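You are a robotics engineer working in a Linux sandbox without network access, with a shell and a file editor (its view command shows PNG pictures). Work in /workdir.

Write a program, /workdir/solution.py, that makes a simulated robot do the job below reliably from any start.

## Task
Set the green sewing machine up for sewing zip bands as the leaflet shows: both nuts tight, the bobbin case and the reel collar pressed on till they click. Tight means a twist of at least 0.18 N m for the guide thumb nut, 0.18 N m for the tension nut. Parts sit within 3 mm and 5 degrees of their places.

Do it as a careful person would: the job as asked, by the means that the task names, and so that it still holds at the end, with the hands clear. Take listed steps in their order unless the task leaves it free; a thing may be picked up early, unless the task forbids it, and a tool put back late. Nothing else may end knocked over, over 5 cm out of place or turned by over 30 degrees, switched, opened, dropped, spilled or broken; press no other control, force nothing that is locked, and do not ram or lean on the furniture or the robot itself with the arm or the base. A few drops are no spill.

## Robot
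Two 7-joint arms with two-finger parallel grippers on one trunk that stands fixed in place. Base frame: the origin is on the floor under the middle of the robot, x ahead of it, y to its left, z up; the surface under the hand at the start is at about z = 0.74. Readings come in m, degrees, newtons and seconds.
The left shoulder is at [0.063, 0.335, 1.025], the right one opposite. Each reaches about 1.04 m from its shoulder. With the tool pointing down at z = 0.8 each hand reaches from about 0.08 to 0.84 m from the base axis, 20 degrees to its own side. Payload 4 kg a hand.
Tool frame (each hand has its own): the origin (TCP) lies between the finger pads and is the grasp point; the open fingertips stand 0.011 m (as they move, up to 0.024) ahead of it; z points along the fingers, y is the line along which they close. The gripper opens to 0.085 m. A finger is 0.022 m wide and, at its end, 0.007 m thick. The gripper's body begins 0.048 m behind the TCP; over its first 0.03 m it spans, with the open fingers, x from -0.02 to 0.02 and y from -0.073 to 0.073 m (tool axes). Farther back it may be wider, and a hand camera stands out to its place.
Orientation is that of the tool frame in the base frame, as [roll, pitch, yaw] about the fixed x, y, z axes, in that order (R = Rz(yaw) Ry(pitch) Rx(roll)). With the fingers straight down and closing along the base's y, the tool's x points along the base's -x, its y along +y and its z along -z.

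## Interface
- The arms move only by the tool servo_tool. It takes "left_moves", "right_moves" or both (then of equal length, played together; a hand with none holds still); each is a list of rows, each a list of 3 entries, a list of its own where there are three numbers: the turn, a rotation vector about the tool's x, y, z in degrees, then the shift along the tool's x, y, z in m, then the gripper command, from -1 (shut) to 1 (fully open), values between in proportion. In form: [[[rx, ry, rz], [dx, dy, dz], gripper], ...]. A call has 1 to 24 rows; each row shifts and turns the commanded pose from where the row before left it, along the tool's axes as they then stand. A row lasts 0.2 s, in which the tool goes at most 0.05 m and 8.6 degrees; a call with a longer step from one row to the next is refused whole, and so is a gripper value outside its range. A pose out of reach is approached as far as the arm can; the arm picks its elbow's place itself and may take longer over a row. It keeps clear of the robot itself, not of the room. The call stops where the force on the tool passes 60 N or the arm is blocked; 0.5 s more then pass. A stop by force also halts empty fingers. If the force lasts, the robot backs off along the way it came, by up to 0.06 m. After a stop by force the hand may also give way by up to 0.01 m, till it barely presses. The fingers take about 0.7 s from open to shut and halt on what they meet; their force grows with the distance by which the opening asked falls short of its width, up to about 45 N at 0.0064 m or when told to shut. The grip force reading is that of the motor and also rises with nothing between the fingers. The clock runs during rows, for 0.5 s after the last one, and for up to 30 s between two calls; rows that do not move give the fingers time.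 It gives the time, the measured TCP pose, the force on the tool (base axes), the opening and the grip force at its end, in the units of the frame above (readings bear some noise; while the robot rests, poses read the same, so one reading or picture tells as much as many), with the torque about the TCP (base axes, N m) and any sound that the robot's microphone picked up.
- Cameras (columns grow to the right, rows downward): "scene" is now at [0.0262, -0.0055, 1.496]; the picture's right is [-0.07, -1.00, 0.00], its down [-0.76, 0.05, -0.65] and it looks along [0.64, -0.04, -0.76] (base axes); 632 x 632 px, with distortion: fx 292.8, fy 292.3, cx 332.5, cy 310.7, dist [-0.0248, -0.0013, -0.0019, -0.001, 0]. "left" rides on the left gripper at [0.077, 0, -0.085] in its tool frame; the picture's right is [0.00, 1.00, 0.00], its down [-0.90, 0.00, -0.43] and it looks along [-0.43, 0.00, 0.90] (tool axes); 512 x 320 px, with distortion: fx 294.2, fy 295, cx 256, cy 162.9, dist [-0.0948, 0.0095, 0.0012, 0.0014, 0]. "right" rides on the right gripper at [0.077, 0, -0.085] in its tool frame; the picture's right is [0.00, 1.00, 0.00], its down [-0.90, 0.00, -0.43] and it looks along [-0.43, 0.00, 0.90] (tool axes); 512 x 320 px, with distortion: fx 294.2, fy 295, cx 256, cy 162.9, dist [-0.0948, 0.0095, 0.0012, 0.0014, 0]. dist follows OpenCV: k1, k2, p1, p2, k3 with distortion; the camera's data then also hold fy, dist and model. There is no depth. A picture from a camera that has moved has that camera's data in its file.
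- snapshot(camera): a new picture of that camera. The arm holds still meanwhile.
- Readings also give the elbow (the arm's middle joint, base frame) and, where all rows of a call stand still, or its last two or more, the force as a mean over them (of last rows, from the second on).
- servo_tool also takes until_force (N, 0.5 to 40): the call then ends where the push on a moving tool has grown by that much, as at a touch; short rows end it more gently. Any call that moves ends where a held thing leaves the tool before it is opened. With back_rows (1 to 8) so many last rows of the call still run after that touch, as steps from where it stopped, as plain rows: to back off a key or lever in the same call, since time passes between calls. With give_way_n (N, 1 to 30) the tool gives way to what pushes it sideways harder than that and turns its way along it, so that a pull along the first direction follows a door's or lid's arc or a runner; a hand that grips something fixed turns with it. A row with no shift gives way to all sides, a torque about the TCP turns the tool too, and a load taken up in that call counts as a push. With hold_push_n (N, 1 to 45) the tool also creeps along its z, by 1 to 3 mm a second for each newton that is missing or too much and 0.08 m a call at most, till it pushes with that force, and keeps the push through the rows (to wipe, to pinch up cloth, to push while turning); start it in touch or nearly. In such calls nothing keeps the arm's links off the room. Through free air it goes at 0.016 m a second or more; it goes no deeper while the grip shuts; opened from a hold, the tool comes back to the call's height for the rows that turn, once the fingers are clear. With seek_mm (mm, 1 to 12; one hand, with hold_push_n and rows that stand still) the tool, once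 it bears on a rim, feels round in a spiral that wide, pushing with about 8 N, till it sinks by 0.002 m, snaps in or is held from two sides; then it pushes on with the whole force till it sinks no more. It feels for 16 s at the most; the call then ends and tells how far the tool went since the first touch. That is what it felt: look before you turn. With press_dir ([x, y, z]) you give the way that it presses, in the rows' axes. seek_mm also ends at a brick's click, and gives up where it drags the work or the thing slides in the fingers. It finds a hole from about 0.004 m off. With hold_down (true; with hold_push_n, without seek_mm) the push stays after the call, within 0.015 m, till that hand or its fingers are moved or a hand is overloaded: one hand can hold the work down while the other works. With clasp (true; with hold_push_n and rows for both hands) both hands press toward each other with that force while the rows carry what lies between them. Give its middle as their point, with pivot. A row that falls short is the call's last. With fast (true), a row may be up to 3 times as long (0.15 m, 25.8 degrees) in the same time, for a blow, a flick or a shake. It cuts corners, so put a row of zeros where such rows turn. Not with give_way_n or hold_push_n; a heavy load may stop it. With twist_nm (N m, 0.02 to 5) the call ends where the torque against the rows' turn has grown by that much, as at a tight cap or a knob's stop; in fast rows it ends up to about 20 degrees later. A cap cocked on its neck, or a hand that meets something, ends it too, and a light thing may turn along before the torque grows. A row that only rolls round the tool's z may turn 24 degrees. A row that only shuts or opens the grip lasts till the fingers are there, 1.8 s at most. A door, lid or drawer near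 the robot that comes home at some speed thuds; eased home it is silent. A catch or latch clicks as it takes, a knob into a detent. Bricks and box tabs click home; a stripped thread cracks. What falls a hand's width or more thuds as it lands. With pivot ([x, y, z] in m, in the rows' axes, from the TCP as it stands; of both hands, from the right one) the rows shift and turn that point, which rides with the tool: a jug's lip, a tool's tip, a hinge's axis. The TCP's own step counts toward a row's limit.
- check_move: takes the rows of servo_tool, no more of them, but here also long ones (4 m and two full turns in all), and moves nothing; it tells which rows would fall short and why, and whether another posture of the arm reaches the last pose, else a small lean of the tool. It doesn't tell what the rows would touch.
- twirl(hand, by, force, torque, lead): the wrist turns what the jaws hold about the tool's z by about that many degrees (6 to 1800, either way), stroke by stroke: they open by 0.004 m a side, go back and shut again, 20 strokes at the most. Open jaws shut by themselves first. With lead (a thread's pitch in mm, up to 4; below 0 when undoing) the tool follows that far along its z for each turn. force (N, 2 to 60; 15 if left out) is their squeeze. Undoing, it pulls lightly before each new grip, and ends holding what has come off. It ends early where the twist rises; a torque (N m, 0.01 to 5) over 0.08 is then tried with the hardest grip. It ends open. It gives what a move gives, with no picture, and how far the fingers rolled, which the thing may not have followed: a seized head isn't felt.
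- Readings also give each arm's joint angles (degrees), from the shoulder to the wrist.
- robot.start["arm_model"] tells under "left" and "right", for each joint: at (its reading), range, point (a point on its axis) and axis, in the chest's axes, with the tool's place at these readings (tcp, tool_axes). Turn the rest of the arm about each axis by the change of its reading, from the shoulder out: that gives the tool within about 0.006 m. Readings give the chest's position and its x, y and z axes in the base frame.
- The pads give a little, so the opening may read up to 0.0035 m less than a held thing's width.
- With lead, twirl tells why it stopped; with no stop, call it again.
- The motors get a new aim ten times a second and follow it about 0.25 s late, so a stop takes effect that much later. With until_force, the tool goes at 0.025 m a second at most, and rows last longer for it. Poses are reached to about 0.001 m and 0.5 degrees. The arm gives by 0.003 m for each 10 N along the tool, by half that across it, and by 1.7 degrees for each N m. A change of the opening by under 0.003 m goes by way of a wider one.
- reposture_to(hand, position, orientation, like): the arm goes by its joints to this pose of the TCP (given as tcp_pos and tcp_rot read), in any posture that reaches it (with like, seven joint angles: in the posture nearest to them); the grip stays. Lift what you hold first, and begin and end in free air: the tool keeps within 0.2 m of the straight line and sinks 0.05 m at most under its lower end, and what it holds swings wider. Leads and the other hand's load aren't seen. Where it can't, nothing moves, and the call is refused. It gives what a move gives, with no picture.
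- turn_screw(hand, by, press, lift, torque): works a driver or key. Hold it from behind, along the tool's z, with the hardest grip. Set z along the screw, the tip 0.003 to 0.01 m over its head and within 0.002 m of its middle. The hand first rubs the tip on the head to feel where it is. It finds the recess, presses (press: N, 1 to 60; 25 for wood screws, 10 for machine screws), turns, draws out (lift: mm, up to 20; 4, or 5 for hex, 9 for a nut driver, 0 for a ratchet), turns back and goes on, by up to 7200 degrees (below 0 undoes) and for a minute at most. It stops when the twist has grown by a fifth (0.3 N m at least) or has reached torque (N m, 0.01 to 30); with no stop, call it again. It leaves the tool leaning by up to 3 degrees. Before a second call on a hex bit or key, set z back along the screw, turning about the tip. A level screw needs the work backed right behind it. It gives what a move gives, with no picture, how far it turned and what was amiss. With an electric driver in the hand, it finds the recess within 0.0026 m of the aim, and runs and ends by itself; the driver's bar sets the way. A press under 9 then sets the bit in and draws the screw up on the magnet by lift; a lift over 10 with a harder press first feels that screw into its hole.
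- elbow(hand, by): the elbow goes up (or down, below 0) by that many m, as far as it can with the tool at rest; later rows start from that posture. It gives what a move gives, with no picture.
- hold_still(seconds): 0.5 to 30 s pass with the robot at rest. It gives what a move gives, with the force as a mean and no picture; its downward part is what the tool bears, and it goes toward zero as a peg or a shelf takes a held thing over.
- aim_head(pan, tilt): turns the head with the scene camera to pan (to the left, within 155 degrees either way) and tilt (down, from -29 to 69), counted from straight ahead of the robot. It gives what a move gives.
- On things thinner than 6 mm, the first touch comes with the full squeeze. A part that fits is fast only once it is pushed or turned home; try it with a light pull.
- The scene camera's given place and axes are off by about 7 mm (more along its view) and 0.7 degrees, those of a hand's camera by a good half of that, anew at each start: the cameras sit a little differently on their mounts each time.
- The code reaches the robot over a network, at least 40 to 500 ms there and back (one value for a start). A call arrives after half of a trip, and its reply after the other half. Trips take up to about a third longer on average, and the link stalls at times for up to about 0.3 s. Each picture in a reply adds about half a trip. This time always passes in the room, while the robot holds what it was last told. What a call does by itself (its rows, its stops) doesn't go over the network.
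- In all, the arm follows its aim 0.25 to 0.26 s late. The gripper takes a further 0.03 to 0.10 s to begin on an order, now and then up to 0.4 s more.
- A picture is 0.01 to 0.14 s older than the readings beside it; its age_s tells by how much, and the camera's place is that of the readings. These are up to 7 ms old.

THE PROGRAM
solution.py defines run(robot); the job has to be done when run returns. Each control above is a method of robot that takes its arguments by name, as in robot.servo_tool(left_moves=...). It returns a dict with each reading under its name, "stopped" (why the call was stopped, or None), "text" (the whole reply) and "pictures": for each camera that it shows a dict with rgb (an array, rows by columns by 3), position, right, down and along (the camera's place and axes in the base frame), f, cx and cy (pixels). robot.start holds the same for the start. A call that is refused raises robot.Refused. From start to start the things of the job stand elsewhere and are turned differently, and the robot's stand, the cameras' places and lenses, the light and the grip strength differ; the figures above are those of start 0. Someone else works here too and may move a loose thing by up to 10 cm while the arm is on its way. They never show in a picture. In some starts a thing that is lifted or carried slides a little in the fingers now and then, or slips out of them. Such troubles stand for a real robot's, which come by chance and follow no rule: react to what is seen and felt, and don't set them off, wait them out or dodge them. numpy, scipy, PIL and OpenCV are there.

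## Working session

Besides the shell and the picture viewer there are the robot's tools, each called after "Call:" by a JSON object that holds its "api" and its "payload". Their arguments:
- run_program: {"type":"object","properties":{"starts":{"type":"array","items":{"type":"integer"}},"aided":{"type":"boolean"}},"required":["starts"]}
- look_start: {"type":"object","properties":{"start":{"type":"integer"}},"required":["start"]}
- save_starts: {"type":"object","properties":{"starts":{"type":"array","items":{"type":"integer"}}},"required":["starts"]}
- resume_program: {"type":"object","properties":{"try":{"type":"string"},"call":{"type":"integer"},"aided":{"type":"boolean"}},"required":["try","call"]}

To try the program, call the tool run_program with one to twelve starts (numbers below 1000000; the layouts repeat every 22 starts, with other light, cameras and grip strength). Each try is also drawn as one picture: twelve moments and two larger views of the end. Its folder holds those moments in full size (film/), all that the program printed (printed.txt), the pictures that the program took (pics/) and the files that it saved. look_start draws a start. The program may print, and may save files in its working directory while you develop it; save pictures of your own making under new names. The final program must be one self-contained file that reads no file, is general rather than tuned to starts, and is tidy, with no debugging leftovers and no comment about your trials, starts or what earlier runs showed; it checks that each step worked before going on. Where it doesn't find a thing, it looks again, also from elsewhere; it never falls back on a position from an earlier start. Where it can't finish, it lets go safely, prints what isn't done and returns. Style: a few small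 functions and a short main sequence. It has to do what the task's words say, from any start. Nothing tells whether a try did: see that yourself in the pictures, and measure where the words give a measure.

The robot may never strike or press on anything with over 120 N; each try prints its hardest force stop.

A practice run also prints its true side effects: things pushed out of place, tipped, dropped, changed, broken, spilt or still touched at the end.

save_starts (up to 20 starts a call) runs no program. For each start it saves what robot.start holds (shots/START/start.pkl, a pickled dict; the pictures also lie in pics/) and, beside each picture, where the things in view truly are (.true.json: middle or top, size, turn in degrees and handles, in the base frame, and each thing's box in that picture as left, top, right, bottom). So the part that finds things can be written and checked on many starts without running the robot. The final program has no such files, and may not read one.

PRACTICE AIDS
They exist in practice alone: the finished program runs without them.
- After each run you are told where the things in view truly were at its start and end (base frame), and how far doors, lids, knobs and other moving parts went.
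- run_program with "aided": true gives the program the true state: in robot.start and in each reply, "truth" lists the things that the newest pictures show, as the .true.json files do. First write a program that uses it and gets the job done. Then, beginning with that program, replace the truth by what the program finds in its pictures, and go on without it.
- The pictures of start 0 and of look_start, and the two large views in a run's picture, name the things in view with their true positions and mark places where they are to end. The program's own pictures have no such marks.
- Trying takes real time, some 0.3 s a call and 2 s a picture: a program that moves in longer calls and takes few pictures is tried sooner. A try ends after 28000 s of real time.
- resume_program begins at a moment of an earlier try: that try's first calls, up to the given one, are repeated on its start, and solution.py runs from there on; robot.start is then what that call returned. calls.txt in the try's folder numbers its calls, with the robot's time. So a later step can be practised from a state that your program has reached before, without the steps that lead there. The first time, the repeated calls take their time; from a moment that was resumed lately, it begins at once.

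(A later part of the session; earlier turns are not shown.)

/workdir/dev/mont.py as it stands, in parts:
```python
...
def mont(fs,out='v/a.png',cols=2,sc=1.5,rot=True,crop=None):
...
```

```bash
cd /workdir; ls; ls dev runs; cat dev/base2.py
```

```text
dev
pics
runs
shots
solution.py
start0
v
dev:
ba.py
base0.py
base1.py
base2.py
geo.pkl
geo.py
geo2.py
kin0.py
meas.py
mont.py

runs:
003_start0
004_start0
005_start0
006_start0
007_start0
008_start0
009_start0
010_start0
import numpy as np, cv2, pickle
from scipy.spatial.transform import Rotation as Rot
np.set_printoptions(suppress=True,precision=2,linewidth=150)
DOWN=np.diag([-1.,1,-1])
def rot(v): return Rot.from_rotvec(np.radians(v)).as_matrix()
def orient(yaw,lean=(0,0)):
    return rot([lean[1],-lean[0],0])@rot([0,0,yaw])@DOWN
def split(R):
    z=R[:,2]; h=np.hypot(z[0],z[1]); lean=z[:2]/max(h,1e-9)*np.degrees(np.arctan2(h,-z[2]))
    Z=orient(0,lean).T@R
    return -np.degrees(np.arctan2(Z[1,0],Z[0,0])),lean
class Arm:
    def __init__(s, robot, side):
        s.r, s.side = robot, side; s.sh=np.array([0.06,0.335 if side=='left' else -0.335,1.025])
        s.take(robot.start); s.g = 1.0; s.n=0; s.sync()
    def take(s, rep):
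        s.rep = rep
        s.pos = np.array(rep[s.side+'_tcp_pos']); s.rot = Rot.from_euler('xyz', rep[s.side+'_tcp_rot'], degrees=True).as_matrix()
        s.q=np.array(rep[s.side+'_joint angles']); s.f=np.array(rep[s.side+'_force']); s.open=rep[s.side+'_opening']; s.tq=np.array(rep[s.side+'_ft_torque'])
        return rep
    def az(s,p,R):
        w=p-0.3095*R[:,2]-s.sh; return np.degrees(np.arctan2(w[1],w[0]))
    def sync(s): s.cp,s.cR,s.k=s.pos.copy(),s.rot.copy(),1
    def path(s,p,R,step=0.045):
        y0,l0=split(s.cR); y1,l1=split(R)
        roll0=180-s.q[6] if s.side=='left' else 180+s.q[6]
        a0=s.az(s.cp,s.cR); y0+=360*np.round((a0+roll0-y0)/360)
        a1=s.az(p,R); y1=a1+(y1-a1)%360
        if abs((y1-y0+180)%360-180)<25 and abs(y1-y0)>180 and not 20<(y1-a1)<340: y1=y0+(y1-y0+180)%360-180
        n=int(np.ceil(max(np.linalg.norm(p-s.cp)/step,np.hypot(y1-y0,np.linalg.norm(l1-l0))/7.5,1)))
        return [(s.cp+(p-s.cp)*t,orient(y0+(y1-y0)*t,l0+(l1-l0)*t)) for t in np.arange(1,n+1)/n]
    def play(s,poses,idle=0,learn=True,**k):
        for i in range(0,len(poses),22):
            p,R=s.cp,s.cR; rows=[]
            for q,Q in poses[i:i+22]:
                rows.append([np.degrees(Rot.from_matrix(R.T@Q).as_rotvec()).tolist(),(R.T@(q-p)).tolist(),s.g]); p,R=q,Q
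            rows+=[[[0,0,0],[0,0,0],s.g]]*idle
            rep=s.take(s.r.servo_tool(**{s.side+'_moves':rows},**k)); s.cp,s.cR=p,R
            if rep['stopped'] or k: s.sync(); break
            if learn:
                s.k+=1; g=max(1/s.k,0.2)
                if np.linalg.norm(s.pos-s.cp)>0.004: g=1;s.k=1
                s.cp=s.cp+g*(s.pos-s.cp); s.cR=Rot.from_rotvec(g*Rot.from_matrix(s.rot@s.cR.T).as_rotvec()).as_matrix()@s.cR
        return rep
    def go(s,p,R=None,step=0.045,idle=2,quiet=False,**k):
        p=np.array(p,float); R=s.cR if R is None else R
        rep=s.play(s.path(p,R,step),0 if k.get('until_force') else idle,**k)
        if not quiet: print(s.side,'go',p*1000,'err',((s.pos-p)*1000).round(1), np.degrees(Rot.from_matrix(R.T@s.rot).as_rotvec()).round(1), 'F',s.f, 'w',s.open,rep['stopped'] or '', s.q.round(0) if abs(s.q[6])>160 else '',s.extra())
        return rep
    def extra(s):
        return {k:v for k,v in s.rep.items() if not k.startswith(('left_','right_','chest','head','clock','text','stopped','pictures','truth','left joints','right joints'))} or ''
    def grip(s,w):
        s.g=float(np.clip(w/0.0425-1,-1,1)); return s.take(s.r.servo_tool(**{s.side+'_moves':[[[0,0,0],[0,0,0],s.g]]}))
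    def snap(s):
        r=s.r.snapshot(camera=s.side); p=r['pictures'][s.side]
        pickle.dump(dict(p,side=s.side,tcp=s.pos,rot=s.rot,open=s.open,truth=r.get('truth')),open(f'shot_{s.side}_{s.n:03d}.pkl','wb')); s.n+=1
        return p
CAM=np.array([0.0765,0,-0.0843]); AL=np.array([-0.43,0,0.903])
def view(arm, target, dist, yaw, lean=(0,0)):
    R=orient(yaw,lean)
    arm.go(np.array(target)-R@(CAM+AL*dist),R); arm.take(arm.r.hold_still(seconds=0.5))
    return arm.snap()

def tip(w): return 0.011+np.sqrt(0.0571**2-(w/2-0.0049)**2)-0.043
def M(u,v,z): return np.array([587+v,-80-u,z])*1e-3
```

```bash
cd /workdir; cat dev/geo.py; cat dev/kin0.py; cat dev/meas.py; cat dev/mont.py
```

```text
import sys; sys.path.insert(0,'.')
from dev.meas import *
from dev import meas
V=[load('left',i) for i in range(12)]+[load('right',i) for i in range(10)]
for s in V: s['img']=s['rgb'].astype('f4')
G=dict(x=587.,y=-80.,yaw=-90.,bu=180.,bv=88.,bz=776.,qu=-127.,qv=2.5,qw=33.5,qh=33.5,ru=-127.,rv=2.,rz=760.,ro=20.5,ri=17.5,
 pu=-222.,pv=-33.,pz=754.,pr=32.,lu=-222.,lv=-33.,lr=5.,cu=218.,cv=18.,cr=4.5,tu=0.,tv=14.,tr=3.,su=3.,sv=-60.,sr=3.,nu=-27.,nv=-60.,nr=3.,
 boltu=248.,boltv=82.,boltz=753.,boltr=5.5,nu0=-89.,nu1=-45.,nv0=-22.,nv1=25.)
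names=list(G)
BOX=np.array([[-90,-32,-16,46,845,960],[-35,100,-10,42,888,953],[83,154,-22,54,777,953],[148,174,-20,52,880,950],[-178,178,-86,-34,750,774],[-178,178,38,86,750,774],[-178,-158,-86,86,750,774],[-96,178,-86,86,750,774]],float)
def line(a,b,n): 
    t=(np.arange(n)+.5)/n; a=np.array(a,float);b=np.array(b,float); return a+t[:,None]*(b-a),np.tile((b-a)/np.linalg.norm(b-a),(n,1))
def rect4(u0,u1,v0,v1,z,n,m):
    c=[(u0,v0,z),(u1,v0,z),(u1,v1,z),(u0,v1,z)]; L=[line(c[i],c[(i+1)%4],(n,m)[i%2]) for i in range(4)]
    return np.vstack([l[0] for l in L]),np.vstack([l[1] for l in L])
def circ(u,v,z,r,n):
    a=np.arange(n)*2*np.pi/n; return np.c_[u+r*np.cos(a),v+r*np.sin(a),z+0*a],np.c_[-np.sin(a),np.cos(a),0*a]
def post(u,v,r,z0,z1,eye,n):
    d=np.array([u,v])-eye[:2];d/=np.linalg.norm(d);o=r*np.array([-d[1],d[0]])
    a=line((u+o[0],v+o[1],z0),(u+o[0],v+o[1],z1),n);b=line((u-o[0],v-o[1],z1),(u-o[0],v-o[1],z0),n)
    return np.vstack([a[0],b[0]]),np.vstack([a[1],b[1]])
LUM=np.ones(3)/3**.5;GR=np.array([1,-1,-1.])/3**.5
def model(x,k,extra=False):
    g=dict(zip(names,x)); s=dict(V[k]); n=len(names); m=x[n:n+6] if s['side']=='left' else x[n+6:n+12]
    s['P']=s['P']+s['R']@m[:3]*1e-3+x[n+15+6*k:n+18+6*k]*1e-3; s['R']=Rot.from_rotvec(np.radians(x[n+18+6*k:n+21+6*k])).as_matrix()@s['R']@Rot.from_rotvec(np.radians(m[3:])).as_matrix()
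    Rz=Rot.from_euler('z',g['yaw'],degrees=True).as_matrix();O=np.array([g['x'],g['y'],0]);eye=(s['P']*1e3-O)@Rz
    E=[rect4(-g['bu'],g['bu'],-g['bv'],g['bv'],g['bz'],40,24),rect4(g['qu']-g['qw'],g['qu']+g['qw'],g['qv']-g['qh'],g['qv']+g['qh'],g['bz'],12,12),
       circ(g['ru'],g['rv'],g['rz'],g['ro'],24),circ(g['ru'],g['rv'],g['rz'],g['ri'],24),circ(g['pu'],g['pv'],g['pz'],g['pr'],32),
       post(g['lu'],g['lv'],g['lr'],765,795,eye,8),post(g['cu'],g['cv'],g['cr'],770,815,eye,8),post(g['tu'],g['tv'],g['tr'],962,985,eye,8),
       post(g['su'],g['sv'],g['sr'],779,788,eye,4),post(g['nu'],g['nv'],g['nr'],777,781,eye,3),rect4(g['nu0'],g['nu1'],g['nv0'],g['nv1'],g['bz'],6,6)]
    E+=[circ(a*g['boltu'],b*g['boltv'],g['boltz'],g['boltr'],8) for a in(-1,1) for b in(-1,1)]
    X=np.vstack([e[0] for e in E]);T=np.vstack([e[1] for e in E])
    def pj(X): return (proj(s,(X@Rz.T+O)*1e-3)-[256,162.9])*(1+x[n+12]/100)+[256,162.9]+x[n+13:n+15]
    uv=pj(X)
    if not extra: return uv
    t=pj(X+T*.1)-uv;L=np.linalg.norm(t,axis=1);t/=L[:,None];N=np.c_[-t[:,1],t[:,0]]
    d=eye-X;t0=(BOX[None,:,0::2]-X[:,None])/d[:,None];t1=(BOX[None,:,1::2]-X[:,None])/d[:,None]
    hid=((np.minimum(t0,t1).max(2)<np.maximum(t0,t1).min(2))&(np.minimum(t0,t1).max(2)>0)).any(1)
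    ok=~hid&(uv[:,0]>6)&(uv[:,0]<505)&(uv[:,1]>6)&(uv[:,1]<313)&~((uv[:,1]>205)&(abs(uv[:,0]-256)>92)&(abs(uv[:,0]-256)<150+(uv[:,1]-205)*1.3))&(L>0.03)&((X@Rz.T+O-s['P']*1e3)@s['R'][:,2]>50)
    grp=np.concatenate([[i]*len(e[0]) for i,e in enumerate(E)])
    return uv,N,ok,grp
def edges(img,uv,N,reach,pol):
    st=np.arange(-reach-1,reach+1.01,.25);T=np.c_[N[:,1],-N[:,0]]
    pr=0
    for o in(-1,0,1):
        p=((uv+o*T)[:,None]+N[:,None]*st[:,None]).astype('f4');pr=pr+cv2.remap(img,p[...,0],p[...,1],cv2.INTER_CUBIC)/3
    d=pr[:,4:]-pr[:,:-4];st=st[2:-2];g=np.linalg.norm(d,axis=2)
    g=np.where(pol[:,None]==0,g,np.maximum(0,pol[:,None]*(d@LUM)))
    pk=(g[:,1:-1]>=g[:,2:])&(g[:,1:-1]>g[:,:-2]);sc=pk*g[:,1:-1]*np.exp(-.5*(st[1:-1]/reach*1.3)**2)
    i=sc.argmax(1)+1;r=np.arange(len(i));a,b,c=g[r,i-1],g[r,i],g[r,i+1]
    return st[i]+.25*.5*(a-c)/np.minimum(a-2*b+c,-1e-6),np.where(sc.max(1)>0,b,0)
def run(x,sig,reaches):
    x0=x.copy();n=len(names)
    for reach in reaches:
        A=[];b=[];W=[];GG=[]
        for k in range(len(V)):
            uv,N,ok,grp=model(x,k,True)
            if ok.sum()<10: continue
            pol=np.select([grp==1,grp==2,grp==3],[1,-1,1],0)
            off,st=edges(V[k]['img'],uv,N,reach,pol);ok&=st>4
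            J=np.zeros((len(uv),len(x)))
            for j in list(range(n+15))+list(range(n+15+6*k,n+21+6*k)):
                y=x.copy();y[j]+=.01;J[:,j]=((model(y,k)-uv)*N).sum(1)/.01
            A.append(J[ok]);b.append(off[ok]);W.append(np.minimum(st[ok]/15,1));GG.append(np.c_[grp[ok],np.full(ok.sum(),k)])
        A=np.vstack(A);b=np.concatenate(b);W=np.concatenate(W);GG=np.vstack(GG);d=0*x
        for _ in range(6):
            r=b-A@d;w=W/(1+(r/(reach*.15))**2)/.09
            d=np.linalg.solve(A.T@(A*w[:,None])+np.diag(1/sig**2),A.T@(w*b)+(x0-x)/sig**2)
        x=x+d
    print('med',np.median(abs(r)),[round(np.median(abs(r[GG[:,0]==i])),2).item() for i in range(15)])
    return x
if __name__=='__main__':
    x=np.r_[list(G.values()),np.zeros(15+6*len(V))];n=len(names)
    sig=np.r_[np.full(n,5.),[3,3,3,.5,.5,.5]*2,[1e-4]*3,[1e-4]*6*len(V)]
    x=run(x,sig,(4,3,2,1.5,1.5));print({k:round(v,2).item() for k,v in zip(names,x)},x[n:n+15])
    sig[n+12:n+15]=2;x=run(x,sig,(1.5,1.5));print(x[n:n+15],x[:6])
    sig[n+15:]=[.7,.7,.7,.08,.08,.08]*len(V);x=run(x,sig,(1.5,1.5,1.5));print({k:round(v,2).item() for k,v in zip(names,x)},x[n:n+15])
    for k,s in enumerate(V): print(k,x[n+15+6*k:n+21+6*k],'cam-tcp',(s['position']-(s['tcp']+s['rot']@[0.0767,0,-0.0843]))*1e3)
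    pickle.dump(x,open('dev/geo.pkl','wb'))
    ims=[]
    for k in(2,9,14,19):
        uv,N,ok,_=model(x,k,True);im=cv2.resize(V[k]['rgb'][...,::-1],None,fx=1.5,fy=1.5,interpolation=cv2.INTER_CUBIC)
        for p in uv[ok]: cv2.circle(im,tuple(((p+.5)*1.5-.5).round().astype(int).tolist()),1,(0,0,255),-1)
        ims.append(im[::-1,::-1])
    cv2.imwrite('v/a.png',np.vstack([np.hstack(ims[:2]),np.hstack(ims[2:])]))
import numpy as np
from scipy.spatial.transform import Rotation as Rot
class Kin:
    def __init__(s,start,side):
        m=start['arm_model'][side]; c=np.array(start['chest position']); A=np.array(start['chest axes']).T
        s.q0=np.radians(m['at']); s.lim=np.radians(m['range'])
        s.pt=np.array(m['point'])@A.T+c; s.ax=np.array(m['axis'])@A.T; s.ax/=np.linalg.norm(s.ax,axis=1)[:,None]
        s.tcp=A@m['tcp']+c; s.R0=A@np.array(m['tool_axes']).T
    def fk(s,q):
        R=np.eye(3);t=np.zeros(3);P=[];W=[]
        for i in range(7):
            P.append(R@s.pt[i]+t);W.append(R@s.ax[i])
            Ri=Rot.from_rotvec(s.ax[i]*(q[i]-s.q0[i])).as_matrix()
            t=t+R@(s.pt[i]-Ri@s.pt[i]);R=R@Ri
        return R@s.tcp+t,R@s.R0,np.array(P),np.array(W)
    def ik(s,p,R,q):
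        q=np.array(q,float)
        for _ in range(100):
            a,B,P,W=s.fk(q)
            e=np.r_[p-a,0.3*Rot.from_matrix(R@B.T).as_rotvec()]
            if np.linalg.norm(e)<1e-4: return q
            J=np.vstack([np.cross(W,a-P).T,0.3*W.T])
            d=J.T@np.linalg.solve(J@J.T+1e-4*np.eye(6),e)
            q=q+d*min(1,0.3/np.abs(d).max())
        return None
import pickle,glob,numpy as np,cv2
from scipy.spatial.transform import Rotation as Rot
np.set_printoptions(suppress=True,precision=2,linewidth=150)
K=np.array([[294.2,0,256],[0,295,162.9],[0,0,1]]);D=np.array([-0.0948,0.0095,0.0012,0.0014,0])
MO={'left':np.array([0.078,-4.872,9.126,-0.151,0.023,0.175]),'right':np.array([-1.966,1.179,1.559,-0.33,-0.026,0.131])}
def load(side,i,run='007_start0'):
    s=pickle.load(open(f'runs/{run}/shot_{side}_{i:03d}.pkl','rb')); m=MO[side]
    R=np.stack([s['right'],s['down'],s['along']],1); u,_,v=np.linalg.svd(R);R=u@v
    s['P']=s['tcp']+s['rot']@[0.0767,0,-0.0843]+R@m[:3]*1e-3; s['R']=R@Rot.from_rotvec(np.radians(m[3:6])).as_matrix()
    return s
def proj(s,X):
    c=(X-s['P'])@s['R']; x=c[...,0]/c[...,2];y=c[...,1]/c[...,2];r=np.minimum(x*x+y*y,2);k=1+D[0]*r+D[1]*r*r
    return np.stack([256+294.2*(x*k+2*D[2]*x*y+D[3]*(r+2*x*x)),162.9+295*(y*k+D[2]*(r+2*y*y)+2*D[3]*x*y)],-1)
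def rect(s,O,a,b,ra,rb,sc=2,grid=10,gain=1.3):
    """a to the right, b up; ranges in mm"""
    A,B=np.meshgrid(np.arange(ra[0],ra[1],1/sc),np.arange(rb[1],rb[0],-1/sc))
    uv=proj(s,np.array(O)+A[...,None]*np.array(a)*1e-3+B[...,None]*np.array(b)*1e-3).astype('f4')
    im=cv2.convertScaleAbs(cv2.remap(s['rgb'][...,::-1],uv[...,0],uv[...,1],cv2.INTER_CUBIC),alpha=gain)
    o=im.copy()
    for x in range(-(-ra[0]//grid)*grid,ra[1],grid):
        X=int((x-ra[0])*sc); cv2.line(o,(X,0),(X,9999),(0,255,255) if x%(5*grid)==0 else (255,255,255),1)
    for y in range(-(-rb[0]//grid)*grid,rb[1],grid):
        Y=int((rb[1]-y)*sc); cv2.line(o,(0,Y),(9999,Y),(0,255,255) if y%(5*grid)==0 else (255,255,255),1)
    im=cv2.addWeighted(im,.8,o,.2,0)
    for x in range(-(-ra[0]//(5*grid))*5*grid,ra[1],5*grid): cv2.putText(im,str(x),(int((x-ra[0])*sc),12),0,0.4,(0,255,255),1)
    for y in range(-(-rb[0]//(5*grid))*5*grid,rb[1],5*grid): cv2.putText(im,str(y),(0,int((rb[1]-y)*sc)),0,0.4,(0,255,255),1)
    return im
import sys,cv2,numpy as np,glob
def mont(fs,out='v/a.png',cols=2,sc=1.5,rot=True,crop=None):
    ims=[]
    for f in fs:
        im=cv2.imread(f)
        if crop: im=im[crop[1]:crop[3],crop[0]:crop[2]]
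        if rot and 'scene' not in f: im=im[::-1,::-1]
        im=cv2.resize(im,None,fx=sc,fy=sc,interpolation=cv2.INTER_CUBIC)
        cv2.putText(im,f.split('/')[-1][:-4],(4,16),0,0.5,(0,255,255),1)
        ims.append(im)
    h=max(i.shape[0] for i in ims);w=max(i.shape[1] for i in ims)
    ims=[cv2.copyMakeBorder(i,0,h-i.shape[0],0,w-i.shape[1],0) for i in ims]
    while len(ims)%cols: ims.append(ims[0]*0)
    cv2.imwrite(out,np.vstack([np.hstack(ims[i:i+cols]) for i in range(0,len(ims),cols)]))
```

View /workdir/start0/pics/000_scene.png

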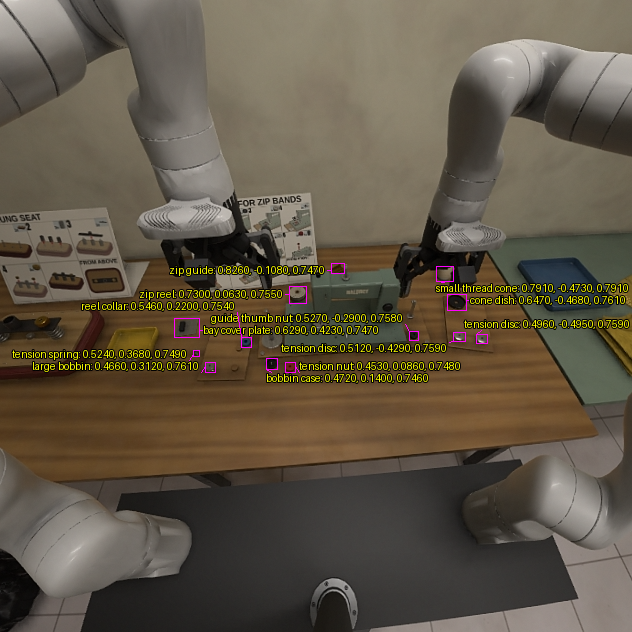

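```bash
cd /workdir; ls -R shots/0 | head -30; cat shots/0/pics/*scene*.true.json | head -c 6000; ls runs/007_start0 runs/007_start0/pics v
```

```text
shots/0:
pics
start.pkl

shots/0/pics:
000_left.json
000_left.png
000_left.true.json
000_right.json
000_right.png
000_right.true.json
000_scene.json
000_scene.png
000_scene.true.json
{"time_s": 0.0, "things": [{"name": "large bobbin", "centre": [0.466, 0.312, 0.761], "size": [0.026, 0.026, 0.011], "yaw": -93.0, "tilt": 0, "foot_top_z": [0.756, 0.767], "box": [205, 362, 215, 372]}, {"name": "bay cover plate", "centre": [0.629, 0.423, 0.747], "size": [0.066, 0.066, 0.015], "yaw": -84.0, "tilt": 0, "foot_top_z": [0.74, 0.755], "box": [174, 318, 199, 337]}, {"name": "zip guide", "centre": [0.826, -0.108, 0.747], "size": [0.104, 0.044, 0.014], "yaw": -148.0, "tilt": 0, "foot_top_z": [0.74, 0.754], "box": [331, 263, 344, 273]}, {"name": "tension disc", "centre": [0.512, -0.429, 0.759], "size": [0.032, 0.032, 0.007], "yaw": -104.0, "tilt": 0, "foot_top_z": [0.756, 0.763], "box": [453, 332, 465, 341]}, {"name": "tension disc", "centre": [0.496, -0.495, 0.759], "size": [0.032, 0.032, 0.007], "yaw": -104.0, "tilt": 0, "foot_top_z": [0.756, 0.763], "box": [476, 334, 487, 343]}, {"name": "tension spring", "centre": [0.524, 0.368, 0.749], "size": [0.014, 0.014, 0.018], "yaw": 91.0, "tilt": 0, "foot_top_z": [0.74, 0.758], "box": [193, 350, 199, 356]}, {"name": "cone dish", "centre": [0.647, -0.468, 0.761], "size": [0.058, 0.058, 0.011], "yaw": -104.0, "tilt": 0, "foot_top_z": [0.756, 0.767], "box": [447, 294, 466, 310]}, {"name": "small thread cone", "centre": [0.791, -0.473, 0.791], "size": [0.052, 0.052, 0.102], "yaw": 84.0, "tilt": 0, "foot_top_z": [0.74, 0.842], "box": [436, 266, 453, 281]}, {"name": "zip reel", "centre": [0.73, 0.063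, 0.755], "size": [0.056, 0.056, 0.03], "yaw": -177.0, "tilt": 0, "foot_top_z": [0.74, 0.77], "box": [289, 286, 306, 303]}, {"name": "bobbin case", "centre": [0.472, 0.14, 0.746], "size": [0.034, 0.034, 0.013], "yaw": -14.0, "tilt": 0, "foot_top_z": [0.74, 0.753], "box": [266, 358, 277, 369]}, {"name": "guide thumb nut", "centre": [0.527, -0.29, 0.758], "size": [0.026, 0.026, 0.016], "yaw": 103.0, "tilt": 0, "foot_top_z": [0.75, 0.766], "box": [409, 331, 418, 340]}, {"name": "tension nut", "centre": [0.453, 0.086, 0.748], "size": [0.028, 0.028, 0.016], "yaw": 75.0, "tilt": 0, "foot_top_z": [0.74, 0.756], "box": [285, 362, 295, 372]}, {"name": "reel collar", "centre": [0.546, 0.22, 0.754], "size": [0.028, 0.028, 0.013], "yaw": -20.0, "tilt": 0, "foot_top_z": [0.748, 0.761], "box": [241, 337, 251, 347]}]}runs/007_start0:
calls.txt
film
film.png
pics
printed.txt
shot_left_000.pkl
shot_left_001.pkl
shot_left_002.pkl
shot_left_003.pkl
shot_left_004.pkl
shot_left_005.pkl
shot_left_006.pkl
shot_left_007.pkl
shot_left_008.pkl
shot_left_009.pkl
shot_left_010.pkl
shot_left_011.pkl
shot_left_012.pkl
shot_left_013.pkl
shot_left_014.pkl
shot_left_015.pkl
shot_left_016.pkl
shot_left_017.pkl
shot_left_018.pkl
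shot_left_019.pkl
shot_right_000.pkl
shot_right_001.pkl
shot_right_002.pkl
shot_right_003.pkl
shot_right_004.pkl
shot_right_005.pkl
shot_right_006.pkl
shot_right_007.pkl
shot_right_008.pkl
shot_right_009.pkl
shot_right_010.pkl
shot_right_011.pkl
shot_right_012.pkl
shot_right_013.pkl
shot_right_014.pkl
solution.py

runs/007_start0/pics:
000_left.json
000_left.png
000_right.json
000_right.png
000_scene.json
000_scene.png
056_left.json
056_left.png
059_left.json
059_left.png
063_left.json
063_left.png
066_left.json
066_left.png
070_left.json
070_left.png
073_left.json
073_left.png
077_left.json
077_left.png
081_left.json
081_left.png
085_left.json
085_left.png
088_left.json
088_left.png
092_left.json
092_left.png
095_left.json
095_left.png
102_right.json
102_right.png
105_right.json
105_right.png
109_right.json
109_right.png
112_right.json
112_right.png
116_right.json
116_right.png
119_right.json
119_right.png
123_right.json
123_right.png
126_right.json
126_right.png
130_right.json
130_right.png
133_right.json
133_right.png
138_right.json
138_right.png
141_right.json
141_right.png
143_right.json
143_right.png
145_right.json
145_right.png
147_right.json
147_right.png
149_left.json
149_left.png
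152_left.json
152_left.png
154_left.json
154_left.png
156_left.json
156_left.png
158_left.json
158_left.png
160_left.json
160_left.png
162_left.json
162_left.png
164_left.json
164_left.png

v:
a.png
all0.png
all1.png
all2.png
b.png
c.png
```

```bash
cd /workdir; python -c "
from dev.mont import *
fs=sorted(glob.glob('runs/007_start0/pics/*_left.png'))[1:13]
mont(fs,'v/a.png',cols=3,sc=1.1)
fs=sorted(glob.glob('runs/007_start0/pics/*_right.png'))[1:11]
mont(fs,'v/b.png',cols=3,sc=1.1)
"; ls runs/00[3-6]*/pics | head -120; cat solution.py | tail -40
```

```text
runs/003_start0/pics:
000_left.json
000_left.png
000_right.json
000_right.png
000_scene.json
000_scene.png
002_left.json
002_left.png
004_left.json
004_left.png
007_right.json
007_right.png
008_scene.json
008_scene.png

runs/004_start0/pics:
000_left.json
000_left.png
000_right.json
000_right.png
000_scene.json
000_scene.png
002_left.json
002_left.png
004_left.json
004_left.png
007_left.json
007_left.png
009_left.json
009_left.png
011_left.json
011_left.png
014_left.json
014_left.png
016_left.json
016_left.png

runs/005_start0/pics:
000_left.json
000_left.png
000_right.json
000_right.png
000_scene.json
000_scene.png
003_left.json
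003_left.png
005_left.json
005_left.png
008_left.json
008_left.png
010_left.json
010_left.png
012_left.json
012_left.png
014_left.json
014_left.png
017_left.json
017_left.png
019_left.json
019_left.png
021_left.json
021_left.png
024_left.json
024_left.png
026_left.json
026_left.png
028_left.json
028_left.png
032_right.json
032_right.png
034_right.json
034_right.png
036_right.json
036_right.png
039_right.json
039_right.png
041_right.json
041_right.png
043_right.json
043_right.png
047_right.json
047_right.png
049_right.json
049_right.png

runs/006_start0/pics:
000_left.json
000_left.png
000_right.json
000_right.png
000_scene.json
000_scene.png
002_left.json
002_left.png
004_left.json
004_left.png
006_left.json
006_left.png
009_left.json
009_left.png
011_left.json
011_left.png
013_left.json
013_left.png
015_left.json
015_left.png
018_left.json
018_left.png
025_left.json
025_left.png
027_left.json
027_left.png
029_left.json
029_left.png
032_left.json
032_left.png
034_left.json
034_left.png
036_left.json
        rep=s.play(s.path(p,R,step),0 if k.get('until_force') else idle,**k)
        if not quiet: print(s.side,'go',p*1000,'err',((s.pos-p)*1000).round(1), np.degrees(Rot.from_matrix(R.T@s.rot).as_rotvec()).round(1), 'F',s.f, 'w',s.open,rep['stopped'] or '', s.q.round(0) if abs(s.q[6])>160 else '',s.extra())
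        return rep
    def extra(s):
        return {k:v for k,v in s.rep.items() if not k.startswith(('left_','right_','chest','head','clock','text','stopped','pictures','truth','left joints','right joints'))} or ''
    def grip(s,w):
        s.g=float(np.clip(w/0.0425-1,-1,1)); return s.take(s.r.servo_tool(**{s.side+'_moves':[[[0,0,0],[0,0,0],s.g]]}))
    def snap(s):
        r=s.r.snapshot(camera=s.side); p=r['pictures'][s.side]
        pickle.dump(dict(p,side=s.side,tcp=s.pos,rot=s.rot,open=s.open,truth=r.get('truth')),open(f'shot_{s.side}_{s.n:03d}.pkl','wb')); s.n+=1
        return p
CAM=np.array([0.0765,0,-0.0843]); AL=np.array([-0.43,0,0.903])
def view(arm, target, dist, yaw, lean=(0,0)):
    R=orient(yaw,lean)
    arm.go(np.array(target)-R@(CAM+AL*dist),R); arm.take(arm.r.hold_still(seconds=0.5))
    return arm.snap()

def tip(w): return 0.011+np.sqrt(0.0571**2-(w/2-0.0049)**2)-0.043
def M(u,v,z): return np.array([587+v,-80-u,z])*1e-3
def run(robot):
    L,Rr=Arm(robot,'left'),Arm(robot,'right')
    Rr.go([0.35,-0.45,1.1],orient(-90))
    rng=np.random.default_rng(0); log={}
    def mv(p,R,step=0.045,idle=2,ease=False,**k):
        P=L.path(p,R,step)
        if ease:
            a=P[-2][0] if len(P)>1 else L.cp
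            P=P[:-1]+[(a+(p-a)*t,R) for t in (0.5,0.8,0.93,0.98,1)]
        L.play(P,idle,learn=False,**k); L.cp,L.cR=p,R
        return np.r_[(L.pos-p)*1000,np.degrees(Rot.from_matrix(L.rot@R.T).as_rotvec())]
    for i in range(36):
        p=np.array([rng.uniform(.45,.6),rng.uniform(.15,.35),0.92]); R=orient(rng.uniform(60,120))
        mode=i%3
        mv(p+[0,0,0.12],R)
        e=[mv(p,R,idle=(2,6,1)[mode],ease=mode==2)]
        for j in range(2): p=p-[0,0,.004]; e.append(mv(p,R,step=.002))
        p=p-[0,0,.01]; e.append(mv(p,R,step=.001,idle=0))
        p=p-[0,0,.01]; e.append(mv(p,R,step=.005,idle=0))
        log.setdefault(mode,[]).append(e)
    pickle.dump(log,open('log.pkl','wb'))
```

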